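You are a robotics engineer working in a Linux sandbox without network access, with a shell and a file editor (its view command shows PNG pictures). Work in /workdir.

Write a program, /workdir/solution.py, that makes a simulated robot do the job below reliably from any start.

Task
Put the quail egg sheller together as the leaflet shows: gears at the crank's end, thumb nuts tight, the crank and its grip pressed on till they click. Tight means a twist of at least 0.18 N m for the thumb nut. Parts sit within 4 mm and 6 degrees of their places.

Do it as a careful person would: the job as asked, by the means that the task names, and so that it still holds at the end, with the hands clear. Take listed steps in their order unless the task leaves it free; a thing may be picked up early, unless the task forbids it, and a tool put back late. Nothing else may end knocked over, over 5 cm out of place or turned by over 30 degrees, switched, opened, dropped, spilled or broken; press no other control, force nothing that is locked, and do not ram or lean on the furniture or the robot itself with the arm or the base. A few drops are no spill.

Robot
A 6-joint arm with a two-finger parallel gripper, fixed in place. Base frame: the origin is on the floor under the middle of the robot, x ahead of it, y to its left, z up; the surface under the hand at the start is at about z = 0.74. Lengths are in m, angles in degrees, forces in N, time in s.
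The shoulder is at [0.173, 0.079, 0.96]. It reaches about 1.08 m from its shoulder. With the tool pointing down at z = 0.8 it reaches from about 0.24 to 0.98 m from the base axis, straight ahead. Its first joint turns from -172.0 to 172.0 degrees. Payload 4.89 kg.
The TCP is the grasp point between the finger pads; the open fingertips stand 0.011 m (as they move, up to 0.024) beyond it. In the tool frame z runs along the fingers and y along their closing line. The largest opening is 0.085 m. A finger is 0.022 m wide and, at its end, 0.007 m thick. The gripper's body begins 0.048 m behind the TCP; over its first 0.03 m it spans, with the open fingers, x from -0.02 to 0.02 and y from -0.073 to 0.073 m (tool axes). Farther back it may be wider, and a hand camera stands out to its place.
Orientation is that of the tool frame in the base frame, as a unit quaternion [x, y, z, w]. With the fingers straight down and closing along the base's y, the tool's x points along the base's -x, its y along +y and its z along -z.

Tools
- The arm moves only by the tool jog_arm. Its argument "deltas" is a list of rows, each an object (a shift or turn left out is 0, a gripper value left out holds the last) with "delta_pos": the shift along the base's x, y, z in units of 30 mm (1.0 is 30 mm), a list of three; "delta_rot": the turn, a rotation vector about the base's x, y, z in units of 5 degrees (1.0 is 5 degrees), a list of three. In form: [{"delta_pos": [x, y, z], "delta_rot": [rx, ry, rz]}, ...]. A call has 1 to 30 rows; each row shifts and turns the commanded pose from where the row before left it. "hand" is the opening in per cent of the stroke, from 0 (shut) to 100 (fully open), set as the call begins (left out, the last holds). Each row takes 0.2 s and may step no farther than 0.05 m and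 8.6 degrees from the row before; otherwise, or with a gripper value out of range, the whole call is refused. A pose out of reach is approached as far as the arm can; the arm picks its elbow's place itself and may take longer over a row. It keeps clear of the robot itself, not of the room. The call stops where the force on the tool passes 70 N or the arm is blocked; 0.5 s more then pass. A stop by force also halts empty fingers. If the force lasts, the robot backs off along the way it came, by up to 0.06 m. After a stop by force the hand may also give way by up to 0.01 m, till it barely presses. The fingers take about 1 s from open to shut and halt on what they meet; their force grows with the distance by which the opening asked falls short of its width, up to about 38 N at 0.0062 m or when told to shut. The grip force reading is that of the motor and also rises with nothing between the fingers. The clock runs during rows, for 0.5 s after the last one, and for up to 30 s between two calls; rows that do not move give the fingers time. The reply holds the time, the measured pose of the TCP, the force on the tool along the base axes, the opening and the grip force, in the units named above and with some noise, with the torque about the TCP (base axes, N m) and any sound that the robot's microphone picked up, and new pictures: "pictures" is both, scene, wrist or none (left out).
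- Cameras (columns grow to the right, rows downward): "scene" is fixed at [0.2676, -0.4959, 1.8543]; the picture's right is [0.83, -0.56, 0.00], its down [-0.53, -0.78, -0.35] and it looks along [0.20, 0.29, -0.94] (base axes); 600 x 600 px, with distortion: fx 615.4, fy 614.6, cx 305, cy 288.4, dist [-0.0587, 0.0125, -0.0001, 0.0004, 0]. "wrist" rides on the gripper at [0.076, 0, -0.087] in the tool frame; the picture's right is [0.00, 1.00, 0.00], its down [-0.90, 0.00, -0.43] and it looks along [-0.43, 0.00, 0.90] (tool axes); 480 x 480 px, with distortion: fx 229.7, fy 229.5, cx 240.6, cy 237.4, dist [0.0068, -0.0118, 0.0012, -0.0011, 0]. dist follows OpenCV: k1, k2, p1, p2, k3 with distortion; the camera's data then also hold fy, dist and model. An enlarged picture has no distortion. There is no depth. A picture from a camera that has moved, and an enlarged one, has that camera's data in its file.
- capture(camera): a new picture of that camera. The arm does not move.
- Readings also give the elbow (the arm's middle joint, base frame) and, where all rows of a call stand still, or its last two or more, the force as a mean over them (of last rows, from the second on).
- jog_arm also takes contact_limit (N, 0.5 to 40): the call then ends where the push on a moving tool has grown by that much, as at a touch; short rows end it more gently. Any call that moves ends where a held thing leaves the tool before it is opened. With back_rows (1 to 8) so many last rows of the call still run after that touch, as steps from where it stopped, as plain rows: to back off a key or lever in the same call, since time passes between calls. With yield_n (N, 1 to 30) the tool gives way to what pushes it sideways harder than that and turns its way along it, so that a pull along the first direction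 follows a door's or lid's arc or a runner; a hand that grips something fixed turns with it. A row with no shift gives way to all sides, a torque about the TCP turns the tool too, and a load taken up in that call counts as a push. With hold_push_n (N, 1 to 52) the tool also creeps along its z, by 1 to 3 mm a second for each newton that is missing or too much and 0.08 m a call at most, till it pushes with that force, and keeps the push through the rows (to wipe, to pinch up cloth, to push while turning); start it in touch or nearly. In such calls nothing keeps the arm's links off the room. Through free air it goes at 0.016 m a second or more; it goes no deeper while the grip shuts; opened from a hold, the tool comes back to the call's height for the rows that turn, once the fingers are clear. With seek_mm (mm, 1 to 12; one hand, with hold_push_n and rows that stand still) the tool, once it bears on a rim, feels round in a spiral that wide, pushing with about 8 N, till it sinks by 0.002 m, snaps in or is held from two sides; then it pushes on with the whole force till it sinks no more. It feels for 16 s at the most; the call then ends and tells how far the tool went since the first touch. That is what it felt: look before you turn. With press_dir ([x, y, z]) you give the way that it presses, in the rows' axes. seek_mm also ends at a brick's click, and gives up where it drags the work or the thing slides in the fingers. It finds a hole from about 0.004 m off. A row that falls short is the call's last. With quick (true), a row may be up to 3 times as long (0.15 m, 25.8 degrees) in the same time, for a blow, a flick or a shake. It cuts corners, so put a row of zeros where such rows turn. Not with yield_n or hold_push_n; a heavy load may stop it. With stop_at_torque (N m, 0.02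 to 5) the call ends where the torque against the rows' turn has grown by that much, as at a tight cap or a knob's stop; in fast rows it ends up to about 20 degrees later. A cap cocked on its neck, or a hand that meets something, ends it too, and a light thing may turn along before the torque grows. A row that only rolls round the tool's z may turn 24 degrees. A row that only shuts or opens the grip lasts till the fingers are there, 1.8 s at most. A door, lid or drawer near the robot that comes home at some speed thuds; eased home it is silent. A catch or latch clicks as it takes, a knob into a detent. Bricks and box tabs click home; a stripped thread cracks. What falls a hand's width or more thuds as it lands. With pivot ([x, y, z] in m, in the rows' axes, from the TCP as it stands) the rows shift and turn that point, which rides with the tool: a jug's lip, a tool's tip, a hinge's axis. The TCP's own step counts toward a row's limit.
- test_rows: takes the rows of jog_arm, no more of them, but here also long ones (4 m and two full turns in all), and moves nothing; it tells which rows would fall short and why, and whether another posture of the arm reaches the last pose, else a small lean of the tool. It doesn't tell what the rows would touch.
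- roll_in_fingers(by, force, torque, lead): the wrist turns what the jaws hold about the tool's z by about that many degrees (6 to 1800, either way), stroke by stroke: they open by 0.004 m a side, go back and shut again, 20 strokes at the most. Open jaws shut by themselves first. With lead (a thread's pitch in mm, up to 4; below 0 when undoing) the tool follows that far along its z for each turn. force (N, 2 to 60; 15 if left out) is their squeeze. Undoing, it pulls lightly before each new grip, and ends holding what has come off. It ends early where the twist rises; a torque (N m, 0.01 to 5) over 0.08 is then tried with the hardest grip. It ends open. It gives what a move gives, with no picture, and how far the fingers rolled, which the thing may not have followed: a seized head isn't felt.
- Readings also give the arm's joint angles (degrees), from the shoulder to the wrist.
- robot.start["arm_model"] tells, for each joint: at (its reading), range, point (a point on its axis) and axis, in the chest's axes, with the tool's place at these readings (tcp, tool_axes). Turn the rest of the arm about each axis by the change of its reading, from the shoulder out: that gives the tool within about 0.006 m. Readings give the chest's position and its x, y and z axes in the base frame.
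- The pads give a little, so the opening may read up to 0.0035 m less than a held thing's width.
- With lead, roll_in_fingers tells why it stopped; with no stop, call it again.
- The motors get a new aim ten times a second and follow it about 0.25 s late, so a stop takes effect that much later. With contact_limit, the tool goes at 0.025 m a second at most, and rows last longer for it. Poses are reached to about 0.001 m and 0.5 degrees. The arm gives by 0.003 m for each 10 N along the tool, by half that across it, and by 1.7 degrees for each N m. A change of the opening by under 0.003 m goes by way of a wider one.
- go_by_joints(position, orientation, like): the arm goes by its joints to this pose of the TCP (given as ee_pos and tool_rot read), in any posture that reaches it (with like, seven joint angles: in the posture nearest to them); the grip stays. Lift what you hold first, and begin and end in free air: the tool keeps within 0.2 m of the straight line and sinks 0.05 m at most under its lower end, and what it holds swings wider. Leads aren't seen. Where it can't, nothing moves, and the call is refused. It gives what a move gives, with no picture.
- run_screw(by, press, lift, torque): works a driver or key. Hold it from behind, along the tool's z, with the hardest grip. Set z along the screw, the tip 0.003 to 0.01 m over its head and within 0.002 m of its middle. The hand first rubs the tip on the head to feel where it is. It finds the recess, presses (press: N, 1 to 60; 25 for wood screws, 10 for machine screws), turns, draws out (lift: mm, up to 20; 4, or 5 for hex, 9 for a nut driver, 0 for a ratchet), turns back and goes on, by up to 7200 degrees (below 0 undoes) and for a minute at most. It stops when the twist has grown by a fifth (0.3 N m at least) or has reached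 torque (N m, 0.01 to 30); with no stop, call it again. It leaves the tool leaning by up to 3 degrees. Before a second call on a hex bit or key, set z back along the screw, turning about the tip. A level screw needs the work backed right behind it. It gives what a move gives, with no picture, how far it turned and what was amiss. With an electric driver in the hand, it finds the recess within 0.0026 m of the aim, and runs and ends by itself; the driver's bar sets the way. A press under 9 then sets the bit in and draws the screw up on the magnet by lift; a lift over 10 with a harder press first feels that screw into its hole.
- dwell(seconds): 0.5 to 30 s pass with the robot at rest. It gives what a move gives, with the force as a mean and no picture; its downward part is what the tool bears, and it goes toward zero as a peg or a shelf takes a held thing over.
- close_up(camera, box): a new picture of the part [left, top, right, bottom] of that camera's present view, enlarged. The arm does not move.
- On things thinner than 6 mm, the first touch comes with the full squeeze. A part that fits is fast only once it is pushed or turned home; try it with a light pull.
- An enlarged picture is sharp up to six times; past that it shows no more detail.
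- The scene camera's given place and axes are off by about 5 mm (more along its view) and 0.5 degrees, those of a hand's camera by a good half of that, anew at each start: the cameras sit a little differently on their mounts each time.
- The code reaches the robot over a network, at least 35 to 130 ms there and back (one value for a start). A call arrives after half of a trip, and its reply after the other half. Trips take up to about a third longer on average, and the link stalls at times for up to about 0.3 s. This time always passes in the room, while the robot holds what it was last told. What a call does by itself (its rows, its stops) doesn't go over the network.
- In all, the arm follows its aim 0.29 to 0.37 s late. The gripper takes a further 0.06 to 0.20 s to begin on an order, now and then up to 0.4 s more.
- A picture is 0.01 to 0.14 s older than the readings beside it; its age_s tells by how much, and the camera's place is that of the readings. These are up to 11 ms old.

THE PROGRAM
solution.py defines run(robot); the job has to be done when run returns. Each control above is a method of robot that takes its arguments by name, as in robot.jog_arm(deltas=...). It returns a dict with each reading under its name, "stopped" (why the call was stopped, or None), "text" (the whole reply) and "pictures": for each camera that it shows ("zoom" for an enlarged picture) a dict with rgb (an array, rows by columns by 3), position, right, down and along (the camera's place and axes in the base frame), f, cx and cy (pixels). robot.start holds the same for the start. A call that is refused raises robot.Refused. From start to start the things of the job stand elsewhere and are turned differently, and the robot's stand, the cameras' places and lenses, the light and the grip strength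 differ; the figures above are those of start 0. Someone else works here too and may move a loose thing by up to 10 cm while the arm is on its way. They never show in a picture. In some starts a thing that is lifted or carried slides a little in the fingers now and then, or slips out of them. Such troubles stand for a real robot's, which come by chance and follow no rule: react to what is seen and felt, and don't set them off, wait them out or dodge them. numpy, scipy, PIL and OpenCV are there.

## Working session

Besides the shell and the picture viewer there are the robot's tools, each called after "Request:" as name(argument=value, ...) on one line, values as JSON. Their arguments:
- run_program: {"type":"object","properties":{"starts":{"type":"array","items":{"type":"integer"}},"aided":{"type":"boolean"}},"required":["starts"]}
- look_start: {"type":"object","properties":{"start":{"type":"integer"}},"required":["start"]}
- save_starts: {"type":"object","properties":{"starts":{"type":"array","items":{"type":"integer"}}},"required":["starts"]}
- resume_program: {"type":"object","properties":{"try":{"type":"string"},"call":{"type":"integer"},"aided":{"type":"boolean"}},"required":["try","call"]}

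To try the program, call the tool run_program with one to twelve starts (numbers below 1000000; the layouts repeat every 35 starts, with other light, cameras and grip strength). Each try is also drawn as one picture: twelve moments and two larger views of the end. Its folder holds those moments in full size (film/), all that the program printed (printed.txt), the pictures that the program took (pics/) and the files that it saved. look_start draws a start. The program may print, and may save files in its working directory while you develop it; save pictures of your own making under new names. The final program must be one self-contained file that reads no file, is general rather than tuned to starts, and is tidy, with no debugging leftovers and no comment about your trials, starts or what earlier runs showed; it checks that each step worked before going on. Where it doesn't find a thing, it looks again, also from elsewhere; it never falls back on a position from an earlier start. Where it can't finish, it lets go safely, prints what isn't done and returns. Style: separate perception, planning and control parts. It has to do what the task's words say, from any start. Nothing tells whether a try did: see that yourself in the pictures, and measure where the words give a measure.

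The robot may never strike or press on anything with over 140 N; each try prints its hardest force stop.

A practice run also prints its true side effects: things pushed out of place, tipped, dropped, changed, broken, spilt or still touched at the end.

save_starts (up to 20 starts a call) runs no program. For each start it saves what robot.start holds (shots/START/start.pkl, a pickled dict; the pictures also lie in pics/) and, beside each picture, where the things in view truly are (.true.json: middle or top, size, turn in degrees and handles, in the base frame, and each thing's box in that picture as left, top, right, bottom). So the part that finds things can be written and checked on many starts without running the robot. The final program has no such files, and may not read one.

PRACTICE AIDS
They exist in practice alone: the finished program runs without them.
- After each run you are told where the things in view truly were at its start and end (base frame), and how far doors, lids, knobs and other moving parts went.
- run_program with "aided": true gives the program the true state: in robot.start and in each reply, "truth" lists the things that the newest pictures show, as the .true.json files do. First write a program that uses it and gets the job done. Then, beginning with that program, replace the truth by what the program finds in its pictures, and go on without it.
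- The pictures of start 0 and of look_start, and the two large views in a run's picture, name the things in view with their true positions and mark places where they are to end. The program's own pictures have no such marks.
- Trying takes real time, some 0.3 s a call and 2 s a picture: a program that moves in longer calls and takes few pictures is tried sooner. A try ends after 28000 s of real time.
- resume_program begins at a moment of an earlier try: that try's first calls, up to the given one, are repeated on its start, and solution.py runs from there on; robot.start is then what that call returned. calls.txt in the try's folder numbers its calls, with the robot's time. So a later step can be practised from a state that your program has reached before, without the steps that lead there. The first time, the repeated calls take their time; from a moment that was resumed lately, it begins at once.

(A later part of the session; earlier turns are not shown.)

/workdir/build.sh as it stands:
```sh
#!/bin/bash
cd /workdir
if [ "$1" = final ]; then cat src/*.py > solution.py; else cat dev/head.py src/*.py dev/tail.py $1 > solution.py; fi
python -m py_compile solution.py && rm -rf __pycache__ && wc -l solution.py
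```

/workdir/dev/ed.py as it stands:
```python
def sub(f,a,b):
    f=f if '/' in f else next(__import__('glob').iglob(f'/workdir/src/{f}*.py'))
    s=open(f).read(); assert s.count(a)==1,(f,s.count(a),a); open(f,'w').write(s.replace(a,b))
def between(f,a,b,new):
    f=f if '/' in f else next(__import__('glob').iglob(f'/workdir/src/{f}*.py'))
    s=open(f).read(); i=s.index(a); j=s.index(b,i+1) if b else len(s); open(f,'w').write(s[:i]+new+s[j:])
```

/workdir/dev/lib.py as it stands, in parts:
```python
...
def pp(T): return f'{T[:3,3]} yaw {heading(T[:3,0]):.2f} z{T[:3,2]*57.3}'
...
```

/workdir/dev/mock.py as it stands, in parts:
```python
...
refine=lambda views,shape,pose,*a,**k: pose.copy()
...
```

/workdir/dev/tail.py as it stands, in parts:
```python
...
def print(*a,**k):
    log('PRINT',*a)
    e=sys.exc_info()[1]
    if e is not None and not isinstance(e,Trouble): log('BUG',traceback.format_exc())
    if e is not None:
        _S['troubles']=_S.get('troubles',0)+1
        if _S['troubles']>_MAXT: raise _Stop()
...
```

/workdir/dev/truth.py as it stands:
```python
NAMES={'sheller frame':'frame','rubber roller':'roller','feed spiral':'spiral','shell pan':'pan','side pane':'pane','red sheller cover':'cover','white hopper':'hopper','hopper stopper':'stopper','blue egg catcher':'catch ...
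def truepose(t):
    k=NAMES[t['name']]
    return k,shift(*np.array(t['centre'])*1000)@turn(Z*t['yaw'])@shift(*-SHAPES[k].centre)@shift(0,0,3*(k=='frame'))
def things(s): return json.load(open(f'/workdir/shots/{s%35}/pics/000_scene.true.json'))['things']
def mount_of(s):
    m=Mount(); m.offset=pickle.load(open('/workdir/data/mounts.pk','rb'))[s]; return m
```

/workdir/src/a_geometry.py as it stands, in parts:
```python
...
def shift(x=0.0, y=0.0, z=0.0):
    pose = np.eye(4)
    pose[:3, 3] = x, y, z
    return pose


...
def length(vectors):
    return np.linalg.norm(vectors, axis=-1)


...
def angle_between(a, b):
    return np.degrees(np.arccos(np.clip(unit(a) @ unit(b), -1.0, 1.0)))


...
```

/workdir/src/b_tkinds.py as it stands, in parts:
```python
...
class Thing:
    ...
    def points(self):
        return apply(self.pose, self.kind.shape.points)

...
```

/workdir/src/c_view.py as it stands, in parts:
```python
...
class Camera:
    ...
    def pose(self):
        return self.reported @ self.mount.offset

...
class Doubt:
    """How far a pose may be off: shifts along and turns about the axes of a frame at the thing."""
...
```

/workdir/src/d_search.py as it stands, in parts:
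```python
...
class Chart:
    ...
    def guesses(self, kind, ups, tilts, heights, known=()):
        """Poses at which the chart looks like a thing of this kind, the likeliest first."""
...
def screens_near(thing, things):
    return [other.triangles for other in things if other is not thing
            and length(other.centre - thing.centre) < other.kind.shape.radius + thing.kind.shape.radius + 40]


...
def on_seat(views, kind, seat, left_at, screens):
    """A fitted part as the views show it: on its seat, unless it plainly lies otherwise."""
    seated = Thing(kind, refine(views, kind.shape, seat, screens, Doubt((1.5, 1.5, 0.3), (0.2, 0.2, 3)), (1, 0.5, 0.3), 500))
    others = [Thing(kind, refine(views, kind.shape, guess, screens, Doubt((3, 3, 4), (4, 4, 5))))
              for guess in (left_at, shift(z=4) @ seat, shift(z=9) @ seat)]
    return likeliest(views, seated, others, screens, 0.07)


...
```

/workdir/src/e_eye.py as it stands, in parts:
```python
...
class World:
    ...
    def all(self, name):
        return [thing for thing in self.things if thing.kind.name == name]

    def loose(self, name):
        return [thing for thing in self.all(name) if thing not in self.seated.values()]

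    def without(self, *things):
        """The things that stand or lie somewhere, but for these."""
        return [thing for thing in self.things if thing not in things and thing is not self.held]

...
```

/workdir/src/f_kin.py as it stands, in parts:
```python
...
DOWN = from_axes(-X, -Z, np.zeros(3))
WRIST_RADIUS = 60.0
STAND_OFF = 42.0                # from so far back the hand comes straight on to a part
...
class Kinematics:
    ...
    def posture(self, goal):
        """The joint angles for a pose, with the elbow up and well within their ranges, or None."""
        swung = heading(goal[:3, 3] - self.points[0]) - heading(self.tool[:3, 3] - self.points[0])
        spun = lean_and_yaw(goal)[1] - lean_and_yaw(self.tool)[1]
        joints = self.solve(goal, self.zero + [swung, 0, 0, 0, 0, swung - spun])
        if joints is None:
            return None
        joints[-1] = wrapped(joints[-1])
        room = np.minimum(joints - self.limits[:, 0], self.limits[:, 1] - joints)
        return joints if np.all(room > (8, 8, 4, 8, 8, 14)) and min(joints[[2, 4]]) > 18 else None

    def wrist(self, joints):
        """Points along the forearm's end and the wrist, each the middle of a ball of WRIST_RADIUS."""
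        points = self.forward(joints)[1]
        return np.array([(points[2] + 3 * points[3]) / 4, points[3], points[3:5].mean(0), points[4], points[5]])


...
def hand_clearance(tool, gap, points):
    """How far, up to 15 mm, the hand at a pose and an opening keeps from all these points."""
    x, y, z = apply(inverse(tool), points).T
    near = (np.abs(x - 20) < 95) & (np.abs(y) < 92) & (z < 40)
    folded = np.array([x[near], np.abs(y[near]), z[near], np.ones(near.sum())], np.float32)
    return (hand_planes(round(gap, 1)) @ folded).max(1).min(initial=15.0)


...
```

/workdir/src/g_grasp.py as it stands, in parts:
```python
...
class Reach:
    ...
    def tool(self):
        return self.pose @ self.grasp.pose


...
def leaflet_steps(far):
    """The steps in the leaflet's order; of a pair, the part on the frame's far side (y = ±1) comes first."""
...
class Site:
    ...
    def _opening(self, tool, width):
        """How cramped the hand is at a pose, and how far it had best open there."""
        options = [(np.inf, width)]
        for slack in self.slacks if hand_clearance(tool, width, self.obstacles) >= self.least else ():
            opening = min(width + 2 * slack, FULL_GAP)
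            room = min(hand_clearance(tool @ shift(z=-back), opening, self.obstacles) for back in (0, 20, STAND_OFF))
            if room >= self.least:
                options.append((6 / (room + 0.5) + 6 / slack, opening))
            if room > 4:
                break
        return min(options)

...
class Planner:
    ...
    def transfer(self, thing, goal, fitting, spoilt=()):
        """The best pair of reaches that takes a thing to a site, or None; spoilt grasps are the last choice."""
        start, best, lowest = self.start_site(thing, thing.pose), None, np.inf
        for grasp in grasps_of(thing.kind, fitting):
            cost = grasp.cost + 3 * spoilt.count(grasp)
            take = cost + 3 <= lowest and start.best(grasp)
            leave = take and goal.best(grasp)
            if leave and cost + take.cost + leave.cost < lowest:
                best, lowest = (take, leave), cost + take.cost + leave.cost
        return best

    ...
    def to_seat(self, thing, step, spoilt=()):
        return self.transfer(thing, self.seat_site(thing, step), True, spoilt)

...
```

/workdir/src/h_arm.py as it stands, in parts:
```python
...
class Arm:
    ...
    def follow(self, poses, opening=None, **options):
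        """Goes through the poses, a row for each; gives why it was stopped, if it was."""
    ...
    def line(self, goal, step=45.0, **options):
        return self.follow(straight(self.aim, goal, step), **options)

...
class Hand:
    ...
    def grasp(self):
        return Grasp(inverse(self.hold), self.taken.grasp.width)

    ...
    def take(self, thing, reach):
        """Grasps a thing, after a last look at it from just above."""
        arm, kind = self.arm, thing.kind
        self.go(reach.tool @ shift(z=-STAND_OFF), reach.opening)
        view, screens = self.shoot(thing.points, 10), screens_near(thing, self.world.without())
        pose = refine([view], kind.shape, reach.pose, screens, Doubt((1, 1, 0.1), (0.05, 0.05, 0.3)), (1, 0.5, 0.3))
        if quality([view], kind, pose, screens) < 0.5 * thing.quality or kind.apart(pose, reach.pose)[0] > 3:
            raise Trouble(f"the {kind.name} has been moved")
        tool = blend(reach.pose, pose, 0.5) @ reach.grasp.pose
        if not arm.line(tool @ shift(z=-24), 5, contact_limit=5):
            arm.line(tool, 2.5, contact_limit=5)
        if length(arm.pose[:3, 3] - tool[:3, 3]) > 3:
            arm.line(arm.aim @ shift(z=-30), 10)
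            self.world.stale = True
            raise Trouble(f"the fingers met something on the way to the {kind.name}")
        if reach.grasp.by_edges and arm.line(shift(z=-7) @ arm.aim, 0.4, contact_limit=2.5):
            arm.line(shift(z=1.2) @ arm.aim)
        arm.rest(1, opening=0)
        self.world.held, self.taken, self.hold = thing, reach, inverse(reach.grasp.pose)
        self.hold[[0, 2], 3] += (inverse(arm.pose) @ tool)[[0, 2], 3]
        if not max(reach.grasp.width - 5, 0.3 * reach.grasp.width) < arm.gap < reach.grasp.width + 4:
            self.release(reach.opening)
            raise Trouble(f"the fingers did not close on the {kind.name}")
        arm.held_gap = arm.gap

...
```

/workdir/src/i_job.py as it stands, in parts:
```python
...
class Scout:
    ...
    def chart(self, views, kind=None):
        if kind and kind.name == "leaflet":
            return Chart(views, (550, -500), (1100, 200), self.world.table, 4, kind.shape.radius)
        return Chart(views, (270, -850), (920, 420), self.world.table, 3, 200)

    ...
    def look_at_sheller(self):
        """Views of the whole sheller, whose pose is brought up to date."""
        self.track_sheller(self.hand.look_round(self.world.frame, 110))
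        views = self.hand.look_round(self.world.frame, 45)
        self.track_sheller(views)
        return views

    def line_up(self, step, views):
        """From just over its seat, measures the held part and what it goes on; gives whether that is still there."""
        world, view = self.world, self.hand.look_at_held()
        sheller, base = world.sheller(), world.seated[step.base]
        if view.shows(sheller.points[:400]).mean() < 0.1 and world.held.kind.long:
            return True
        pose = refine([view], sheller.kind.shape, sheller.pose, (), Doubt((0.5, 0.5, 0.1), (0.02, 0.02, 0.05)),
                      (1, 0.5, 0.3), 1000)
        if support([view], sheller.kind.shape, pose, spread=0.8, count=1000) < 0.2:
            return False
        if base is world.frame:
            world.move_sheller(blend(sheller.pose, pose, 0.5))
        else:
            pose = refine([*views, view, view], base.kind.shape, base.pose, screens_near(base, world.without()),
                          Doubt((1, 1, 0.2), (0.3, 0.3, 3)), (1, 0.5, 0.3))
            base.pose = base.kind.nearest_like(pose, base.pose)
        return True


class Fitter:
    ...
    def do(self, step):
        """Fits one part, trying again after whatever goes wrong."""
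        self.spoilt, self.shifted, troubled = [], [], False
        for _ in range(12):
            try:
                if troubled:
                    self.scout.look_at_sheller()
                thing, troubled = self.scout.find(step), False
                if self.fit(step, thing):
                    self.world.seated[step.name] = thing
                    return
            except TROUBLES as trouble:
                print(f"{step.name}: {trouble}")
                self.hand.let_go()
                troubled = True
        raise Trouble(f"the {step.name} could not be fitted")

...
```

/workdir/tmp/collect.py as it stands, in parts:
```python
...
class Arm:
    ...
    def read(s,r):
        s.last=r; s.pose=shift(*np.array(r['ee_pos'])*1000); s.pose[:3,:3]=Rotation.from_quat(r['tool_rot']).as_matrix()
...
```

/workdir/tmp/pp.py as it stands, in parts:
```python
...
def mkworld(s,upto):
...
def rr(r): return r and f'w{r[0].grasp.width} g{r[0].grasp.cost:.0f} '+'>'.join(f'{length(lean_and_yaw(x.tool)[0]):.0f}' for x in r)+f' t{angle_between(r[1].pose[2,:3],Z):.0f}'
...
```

```bash
cd /workdir; cp -r src old/src_017; cat > tmp/e.py <<'E'
exec(open('dev/ed.py').read())
sub('i_','''                if troubled:
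                    self.scout.look_at_sheller()
''','''                if troubled:
                    self.scout.look_in_seat(step, self.scout.look_at_sheller())
''')
sub('i_','''    def line_up(self, step, views):''','''    def look_in_seat(self, step, views):
        """Notes it if the views show that a part lost from the fingers has fallen into its seat."""
        world, seat = self.world, step.seat(self.world)
        for thing in (thing for thing in world.loose(step.kind) if not thing.quality):
            seen = on_seat(views, thing.kind, seat, seat, screens_near(Thing(thing.kind, seat), world.without(thing)))
            if seen.quality > (0.52 if "grey" in thing.kind.paint else 0.35):
                thing.pose, thing.quality = seen.pose, seen.quality
                return

    def line_up(self, step, views):''')
sub('g_','''        options = [(np.inf, width)]
        for slack''','''        options, ups = [(np.inf, width)], (0, 25, 50, 80) if angle_between(tool[:3, 2], -Z) > 12 else (0,)
        way = [shift(z=up) @ tool @ shift(z=-back) for up in ups for back in (0, 20, STAND_OFF)]
        for slack''')
sub('g_','''min(hand_clearance(tool @ shift(z=-back), opening, self.obstacles) for back in (0, 20, STAND_OFF))''','''min(hand_clearance(pose, opening, self.obstacles) for pose in way)''')
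sub('g_','3 * spoilt.count(grasp)','3 * spoilt.count(grasp) ** 2')
sub('f_','''        """The joint angles for a pose, with the elbow up and well within their ranges, or None."""''','''        """The joint angles for a pose, elbow up, well within their ranges and clear of the stand, or None."""''')
sub('f_','''        if joints is None:
            return None
        joints[-1]''','''        if joints is None or any(length(point[:2]) < STAND_RADIUS + WRIST_RADIUS and point[2] < self.points[0, 2] + 90
                                 for point in self.wrist(joints)):
            return None
        joints[-1]''')
sub('f_','WRIST_RADIUS = 60.0','WRIST_RADIUS, STAND_RADIUS = 60.0, 165.0')
sub('h_','''        if not arm.line(tool @ shift(z=-24), 5, contact_limit=5):
            arm.line(tool, 2.5, contact_limit=5)
''','''        touched = arm.line(tool @ shift(z=-24), 5, contact_limit=5) or arm.line(tool, 2.5, contact_limit=5)
        if not touched and length(arm.pose[:3, 3] - tool[:3, 3]) > 2:
            arm.follow([tool] * 3, contact_limit=5)
''')
E
python tmp/e.py; cat dev/mock.py; cat tmp/pp.py
```

```text
# crude kinematic stand-in, to run the control flow without the simulator
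import sys,os,pickle,json,random
os.makedirs('/tmp/mock',exist_ok=True); os.chdir('/tmp/mock')
exec(open('/workdir/solution.py').read()); exec(open('/workdir/dev/truth.py').read())
_MAXT=99; _MAXCLOCK=1e9
S=int(sys.argv[1]); P=float(sys.argv[2]); random.seed(S)
refine=lambda views,shape,pose,*a,**k: pose.copy()
support=quality=lambda *a,**k: 0.1 if random.random()<P/4 else 0.7
def examine(views,t,*a):
    if t.kind.name!='sheller' and not t.quality: t=Thing(t.kind,next(x for x in mk() if x.kind is t.kind).pose)
    return Thing(t.kind,t.pose,0.1 if random.random()<P else 0.7)
def mk():
    W=[Thing(KINDS[truepose(t)[0]],truepose(t)[1],.7) for t in things(S)]
    return W+[Thing(KINDS['rack'],W[5].pose@shift(-4,-87,-10),.7),Thing(KINDS['board'],W[11].pose@shift(-98,0,-10),.7),Thing(KINDS['leaflet'],shift(W[11].pose[0,3]+175,-150,740)@turn(Z*-90),.7)]
def spot(chart,views,kind,known,*a): return [t for t in mk() if t.kind is kind and not any(o.kind is kind and length(o.centre-t.centre)<5 for o in known)]
def confirm(views,kind,g,*a): return [Thing(kind,g[0],.7)]
Scout.chart=lambda *a:None
class R:
    class Refused(Exception): pass
    def __init__(s):
        s.start=pickle.load(open(f'/workdir/shots/{S}/start.pkl','rb')); s.K=Kinematics(s.start); s.j=s.K.zero.copy(); s.T=s.K.tool.copy(); s.T[:3,3]=np.array(s.start['ee_pos'])*1000; s.gap=85; s.t=0; s.F=[0,0,0]
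    def rep(s,stopped=None,**k):
        j=np.zeros(7); j[s.K.moving]=s.j.round(1)
        return dict(stopped=stopped,text='',clock=s.t,ee_pos=s.T[:3,3]/1000,tool_rot=Rotation.from_matrix(s.T[:3,:3]).as_quat(),finger_gap=s.gap/1000,contact_force=s.F,torque=[0,0,.25],**{'joint angles':j},**k)
    def jog_arm(s,deltas,hand=None,**k):
        assert 1<=len(deltas)<=30; h=_S['hand']; s.t+=.5; s.F=[0,0,0]
        if hand is not None:
            f=sys._getframe()
            while f and f.f_code.co_name not in('take','twist'): f=f.f_back
            s.gap=hand*.85 if hand>0 else f.f_locals['reach'].grasp.width if 'reach' in f.f_locals else 27
        for d in deltas:
            p,r=np.array(d.get('delta_pos',[0,0,0]))*30,np.array(d.get('delta_rot',[0,0,0]))*5; assert length(p)<50 and length(r)<8.6,(p,r)
            s.T=shift(*p)@turn(r,s.T[:3,3])@s.T; s.t+=.2; j=s.K.solve(s.T,s.j)
            if j is None or (j<s.K.limits[:,0]).any() or (j>s.K.limits[:,1]).any(): log('BUG out of reach',j,s.T[:3,3])
            else: s.j=j
            if k.get('contact_limit',9)<4.5 and random.random()<P/3: return s.rep('the force on the tool changed')
            if h.world.held and random.random()<P/60: s.gap=0; return s.rep('the held thing left the tool')
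        if len(deltas)==4 and not k and hand is None and length(np.array(deltas[0]['delta_pos']))<.05: s.F=[random.gauss(0,1),random.gauss(0,1),3]
        if k.get('hold_push_n',0)>10:
            f=sys._getframe()
            while f.f_code.co_name!='click': f=f.f_back
            s.T=f.f_locals['tool'].copy()
        return s.rep(**({'heard':'snap'} if k.get('hold_push_n',0)>10 else {}))
    def capture(s,**k): return s.rep()
    def roll_in_fingers(s,**k): s.gap=41; return s.rep('twist rose to the torque asked' if random.random()<.6 else None)
    def close_up(s,camera,box):
        C=s.T@CAMERA_IN_TOOL; z=480/(box[2]-box[0]); assert min(box)>=0 and max(box)<=480
        return dict(pictures={'zoom':dict(rgb=np.zeros((480,480,3),np.uint8),right=C[:3,0],along=C[:3,2],position=C[:3,3]/1000,f=229*z,cx=(240-box[0])*z,cy=(240-box[1])*z)})
run(R())
import os; os.environ['OPENBLAS_NUM_THREADS']='1'
exec(open('dev/lib.py').read()); exec(open('dev/truth.py').read()); cv2.setNumThreads(1)
np.set_printoptions(precision=0)
def mkworld(s,upto):
    th=things(s); w=World(); W=[Thing(KINDS[truepose(t)[0]],truepose(t)[1]) for t in th]
    w.things=W+[Thing(KINDS['rack'],W[5].pose@shift(-4,-87,-10)),Thing(KINDS['board'],W[11].pose@shift(-98,0,-10))]
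    for t in w.things[-2:]: t.pose[2,3]=740
    w.things.append(Thing(KINDS['leaflet'],shift(W[11].pose[0,3]+175,-150,740)@turn(Z*-90))); w.seated={'frame':W[0]}
    P=Planner(Kinematics(pickle.load(open(f'shots/{s%35}/start.pkl','rb'))),w,None)
    for st in leaflet_steps(1 if W[0].pose[0,1]>0 else -1):
        t=sorted(w.loose(st.kind),key=lambda t:t.centre[0]*(-1 if t.kind.thin else 1))[0]
        if st.name==upto: return w,P,st,t
        t.pose=st.seat(w); w.seated[st.name]=t
def rr(r): return r and f'w{r[0].grasp.width} g{r[0].grasp.cost:.0f} '+'>'.join(f'{length(lean_and_yaw(x.tool)[0]):.0f}' for x in r)+f' t{angle_between(r[1].pose[2,:3],Z):.0f}'
if __name__=='__main__':
  name=sys.argv[1].replace('_',' '); ui=int(sys.argv[2])
  for s in map(int,sys.argv[3:]):
    w,P,st,t=mkworld(s,name); rng=np.random.default_rng(s); T=Terrain(w.without(t),740.,0); home=t.centre
    while 1:
        p=home+(w.frame.centre-home)*rng.uniform(0,1.1)+rng.normal(0,50,3); t.pose=shift(*p[:2],740)@turn(Z*rng.uniform(0,360))@Stance(t.kind.shape,swing(t.kind.ups[ui],Z)).pose
        g=ground(t.points,w.without(t),740.); t.pose[2,3]+=g.max()-740
        if np.ptp(g)<1 and T.under(t.points).max()<g.max()+1: break
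    out=f'{s} {t.centre}'; t0=time.time(); sp=[]
    for i in range(4):
        r=P.to_seat(t,st,sp)
        if r: out+=' SEAT '+rr(r); break
        r=P.to_free_place(t,sp,st); out+=f' | {rr(r)}'
        if not r:
            S=Site(P,t,[(t.pose@l,0.) for l in t.kind.likes(15)],True); G=[g for g in GRASPS[t.kind.name] if S.best(g)]; F=list(P.open_sites(t))[-1]
            out+=f' takes {len(G)} leaves {sum(bool(F.best(g)) for g in G)} place {P.free_place(t)} near {sorted((round(cKDTree(o.points[o.points[:,2]>t.points[:,2].min()+3]).query(t.points)[0].min()),o.kind.name) for o in w.without(t))[:2]}'; break
        t.pose=r[1].pose; sp.append(r[0].grasp)
        if t.kind.topples and t.pose[2,2]>.3: t.pose=shift(*t.centre[:2],t.points[:,2].min())@turn(Z*heading(t.pose[:3,0]))
        if t.kind.thin and abs(t.pose[2,0])>.9: R=w.all('rack')[0].pose; t.pose=R@turn(X*-6,(0,133,20))@inverse(R)@t.pose
    print(out,f'{time.time()-t0:.0f}s',flush=True)
```

```bash
cd /workdir; cat > tmp/nom.py <<'E'
import sys
src=open('tmp/pp.py').read().split("if __name__")[0]
if sys.argv[1]!='new': src=src.replace("exec(open('dev/lib.py').read())","exec(open('dev/lib.py').read().replace('/workdir/src/','/workdir/old/%s/'))"%sys.argv[1])
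exec(src)
for s in range(35):
    out=[]
    for st in leaflet_steps(1):
        w,P,st,t=mkworld(s,st.name); t0=time.time(); r=P.to_seat(t,st)
        print(s,st.name,'|',rr(r),r and f'rise {r[1].rise} c {r[0].cost+r[1].cost+r[0].grasp.cost:.1f}',flush=True)
E
(time python tmp/nom.py new > tmp/nom_new.txt) 2>&1 | grep real & (time python tmp/nom.py src_017 > tmp/nom_old.txt) 2>&1 | grep real; wait; diff tmp/nom_old.txt tmp/nom_new.txt | grep '^[<>]' | head -60; grep -c None tmp/nom_new.txt
```

```text
real	4m49.558s
real	7m40.619s
< 2 catcher | w55 g0 0>0 t0 rise 0 c 2.8
> 2 catcher | w55 g2 15>15 t0 rise 0 c 5.3
< 2 second roller | w22 g1 0>40 t40 rise 3 c 7.9
> 2 second roller | w22 g1 0>30 t30 rise 6 c 7.9
< 15 first roller | w22 g1 15>0 t0 rise 0 c 5.7
> 15 first roller | w22 g0 0>0 t0 rise 0 c 7.7
< 23 first roller | w22 g0 15>0 t0 rise 0 c 3.8
> 23 first roller | w22 g0 0>0 t0 rise 0 c 3.9
6
```

```bash
cd /workdir; grep None tmp/nom_new.txt tmp/nom_old.txt; awk '{print $NF, $0}' tmp/nom_new.txt | sort -rn | head -12
```

```text
tmp/nom_new.txt:0 first nut | None None
tmp/nom_new.txt:3 first nut | None None
tmp/nom_new.txt:7 first nut | None None
tmp/nom_new.txt:25 second nut | None None
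tmp/nom_new.txt:33 second nut | None None
tmp/nom_new.txt:34 first nut | None None
tmp/nom_old.txt:0 first nut | None None
tmp/nom_old.txt:3 first nut | None None
tmp/nom_old.txt:7 first nut | None None
tmp/nom_old.txt:25 second nut | None None
tmp/nom_old.txt:33 second nut | None None
tmp/nom_old.txt:34 first nut | None None
11.1 27 first roller | w22 g7 15>0 t0 rise 0 c 11.1
9.0 18 second roller | w22 g1 0>40 t40 rise 3 c 9.0
8.2 9 second roller | w22 g1 0>40 t40 rise 3 c 8.2
8.2 7 pan | w2 g3 0>0 t0 rise 0 c 8.2
8.2 5 second roller | w22 g1 0>40 t40 rise 3 c 8.2
8.2 22 pan | w2 g3 0>0 t0 rise 0 c 8.2
8.2 10 second roller | w22 g1 0>40 t40 rise 3 c 8.2
8.1 5 pan | w2 g3 0>0 t0 rise 0 c 8.1
8.1 4 pan | w2 g3 0>0 t0 rise 0 c 8.1
8.1 33 second roller | w22 g1 0>40 t40 rise 3 c 8.1
8.1 30 pan | w2 g3 0>0 t0 rise 0 c 8.1
8.1 23 second roller | w22 g1 0>40 t40 rise 3 c 8.1
```

```bash
cd /workdir; awk 'length>120{print FILENAME": "FNR": "length": "$0}' src/*.py; ./build.sh final; python -m pyflakes solution.py 2>&1 | head; python - <<'E'
import re,collections
s=open('/workdir/solution.py').read()
names=re.findall(r'def (\w+)',s)+re.findall(r'^([A-Z_, ]+) =',s,re.M)
for n in names:
    for m in n.split(', '):
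        if len(re.findall(r'\b'+m+r'\b',s))<2: print('unused',m)
E
```

```text
src/d_search.py: 269: 123:     charted = chart.guesses(kind, len(kind.ups), tilts, heights, [other for other in known if other.kind is kind and lost])
src/d_search.py: 314: 125:     seated = Thing(kind, refine(views, kind.shape, seat, screens, Doubt((1.5, 1.5, 0.3), (0.2, 0.2, 3)), (1, 0.5, 0.3), 500))
src/h_arm.py: 212: 122:         """Lowers the held part towards a tool pose, feeling for the gates; gives whether it got to where it is guided."""
2174 solution.py
python3.13: No module named pyflakes
unused __post_init__
unused run
unused     CELL
```

```bash
cd /workdir; cat > tmp/e.py <<'E'
exec(open('dev/ed.py').read())
sub('d_','''    charted = chart.guesses(kind, len(kind.ups), tilts, heights, [other for other in known if other.kind is kind and lost])
''','''    twins = [other for other in known if other.kind is kind and lost]
    charted = chart.guesses(kind, len(kind.ups), tilts, heights, twins)
''')
sub('d_','''    seated = Thing(kind, refine(views, kind.shape, seat, screens, Doubt((1.5, 1.5, 0.3), (0.2, 0.2, 3)), (1, 0.5, 0.3), 500))
''','''    play = Doubt((1.5, 1.5, 0.3), (0.2, 0.2, 3))
    seated = Thing(kind, refine(views, kind.shape, seat, screens, play, (1, 0.5, 0.3), 500))
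''')
sub('h_','''feeling for the gates; gives whether it got to where it is guided.''','''feeling for the gates; gives whether it is then guided.''')
E
python tmp/e.py; ./build.sh; for s in 33 2; do (cd /workdir; python dev/mock.py $s 0.1; grep "BUG\|PRINT\|END" /tmp/mock/log.txt | cut -c1-150); done; ./build.sh final
```

```text
2263 solution.py
[122 167s cpu10] PRINT first roller: it has slipped out of the fingers
[273 367s cpu32] PRINT second pane: it is not in the fingers as it was
[386 505s cpu100] PRINT second nut: there is no way to take hold of it
[427 541s cpu122] PRINT second nut: there is no way to take hold of it
[468 577s cpu144] PRINT second nut: there is no way to take hold of it
[509 614s cpu163] PRINT second nut: there is no way to take hold of it
[550 650s cpu183] PRINT second nut: there is no way to take hold of it
[591 686s cpu203] PRINT second nut: there is no way to take hold of it
[632 722s cpu223] PRINT second nut: there is no way to take hold of it
[673 759s cpu242] PRINT second nut: there is no way to take hold of it
[714 795s cpu255] PRINT second nut: there is no way to take hold of it
[755 831s cpu271] PRINT second nut: there is no way to take hold of it
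[796 867s cpu285] PRINT second nut: there is no way to take hold of it
[797 868s cpu285] PRINT Stopped: the second nut could not be fitted. Not done: second nut, shaft, hopper, crank, stopper, grip.
[797 868s cpu285] END cpu 285 wall 311 MB 168
[542 709s cpu52] PRINT The sheller is put together.
[542 709s cpu52] END cpu 52 wall 50 MB 153
2176 solution.py
```

```bash
cd /workdir; cat dev/truth.py; python - <<'E'
exec(open('tmp/pp.py').read().split("if __name__")[0])
np.set_printoptions(precision=1)
for s in (0,3,7,25,33,34):
    print(s,[(t['name'][:9],t['centre'],t.get('tilt'),t.get('yaw')) for t in things(s) if 'nut' in t['name']])
    w,P,st,t=mkworld(s,'first nut')
    for t in w.all('nut'): print('   ',t.centre,t.points[:,2].min(),sorted((round(cKDTree(o.points).query(t.points)[0].min()),o.kind.name) for o in w.without(t))[:3])
E
grep "take_stock" runs/017_start33/log.txt | head -1 | cut -c1-900
```

```text
NAMES={'sheller frame':'frame','rubber roller':'roller','feed spiral':'spiral','shell pan':'pan','side pane':'pane','red sheller cover':'cover','white hopper':'hopper','hopper stopper':'stopper','blue egg catcher':'catcher','worm shaft':'shaft','thumb nut':'nut','crank':'crank','red crank grip':'grip'}
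def truepose(t):
    k=NAMES[t['name']]
    return k,shift(*np.array(t['centre'])*1000)@turn(Z*t['yaw'])@shift(*-SHAPES[k].centre)@shift(0,0,3*(k=='frame'))
def things(s): return json.load(open(f'/workdir/shots/{s%35}/pics/000_scene.true.json'))['things']
def mount_of(s):
    m=Mount(); m.offset=pickle.load(open('/workdir/data/mounts.pk','rb'))[s]; return m
0 [('thumb nut', [0.39, -0.404, 0.75], 18, -25.0), ('thumb nut', [0.438, -0.44, 0.758], 0, -90.0)]
    [ 390. -404.  750.] 741.5 [(0, 'board'), (33, 'nut'), (39, 'grip')]
    [ 438. -440.  758.] 749.5 [(1, 'board'), (21, 'crank'), (32, 'grip')]
3 [('thumb nut', [0.516, -0.348, 0.758], 0, 147.0), ('thumb nut', [0.44, -0.437, 0.751], 22, -40.0)]
    [ 516. -348.  758.] 749.5 [(1, 'board'), (55, 'hopper'), (56, 'stopper')]
    [ 440. -437.  751.] 742.5 [(0, 'board'), (62, 'crank'), (82, 'grip')]
7 [('thumb nut', [0.489, -0.428, 0.75], 17, 46.0), ('thumb nut', [0.538, -0.49, 0.758], 0, -90.0)]
    [ 489. -428.  750.] 741.5 [(0, 'board'), (52, 'nut'), (76, 'stopper')]
    [ 538. -490.  758.] 749.5 [(1, 'board'), (52, 'nut'), (56, 'hopper')]
25 [('thumb nut', [0.576, -0.387, 0.75], 18, -42.0), ('thumb nut', [0.565, -0.475, 0.758], 0, -179.0)]
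    [ 576. -387.  750.] 741.5 [(0, 'board'), (43, 'hopper'), (61, 'nut')]
    [ 565. -475.  758.] 749.5 [(1, 'board'), (26, 'crank'), (61, 'grip')]
33 [('thumb nut', [0.367, -0.365, 0.748], 0, 106.0), ('thumb nut', [0.39, -0.418, 0.75], 18, 130.0)]
    [ 367. -365.  748.] 739.5 [(16, 'board'), (30, 'nut'), (64, 'stopper')]
    [ 390. -418.  750.] 741.5 [(1, 'board'), (30, 'nut'), (47, 'crank')]
34 [('thumb nut', [0.434, -0.449, 0.748], 0, 8.0), ('thumb nut', [0.488, -0.49, 0.758], 0, -90.0)]
    [ 434. -449.  748.] 739.5 [(1, 'board'), (40, 'nut'), (88, 'crank')]
    [ 488. -490.  758.] 749.5 [(1, 'board'), (24, 'crank'), (40, 'nut')]
[25 39s cpu52] take_stock => frame 0.62 [ 618 -164  801]; leaflet 0.57 [ 822 -186  873]; rack 0.46 [550 164 759]; board 0.66 [ 548 -475  756]; cover 0.79 [ 635 -475  763]; pane 0.84 [649 160 791]; pane 0.79 [681 159 792]; roller 0.60 [400 188 762]; roller 0.59 [478 167 772]; spiral 0.71 [533 165 772]; pan 0.48 [596 163 759]; catcher 0.72 [ 493 -663  759]; stopper 0.75 [ 455 -308  754]; hopper 0.82 [ 456 -179  762]; shaft 0.70 [ 550 -574  809]; crank 0.64 [ 448 -463  764]; nut 0.78 [ 367 -365  749]; nut 0.46 [ 388 -418  749]; grip 0.66 [ 379 -594  754]
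```

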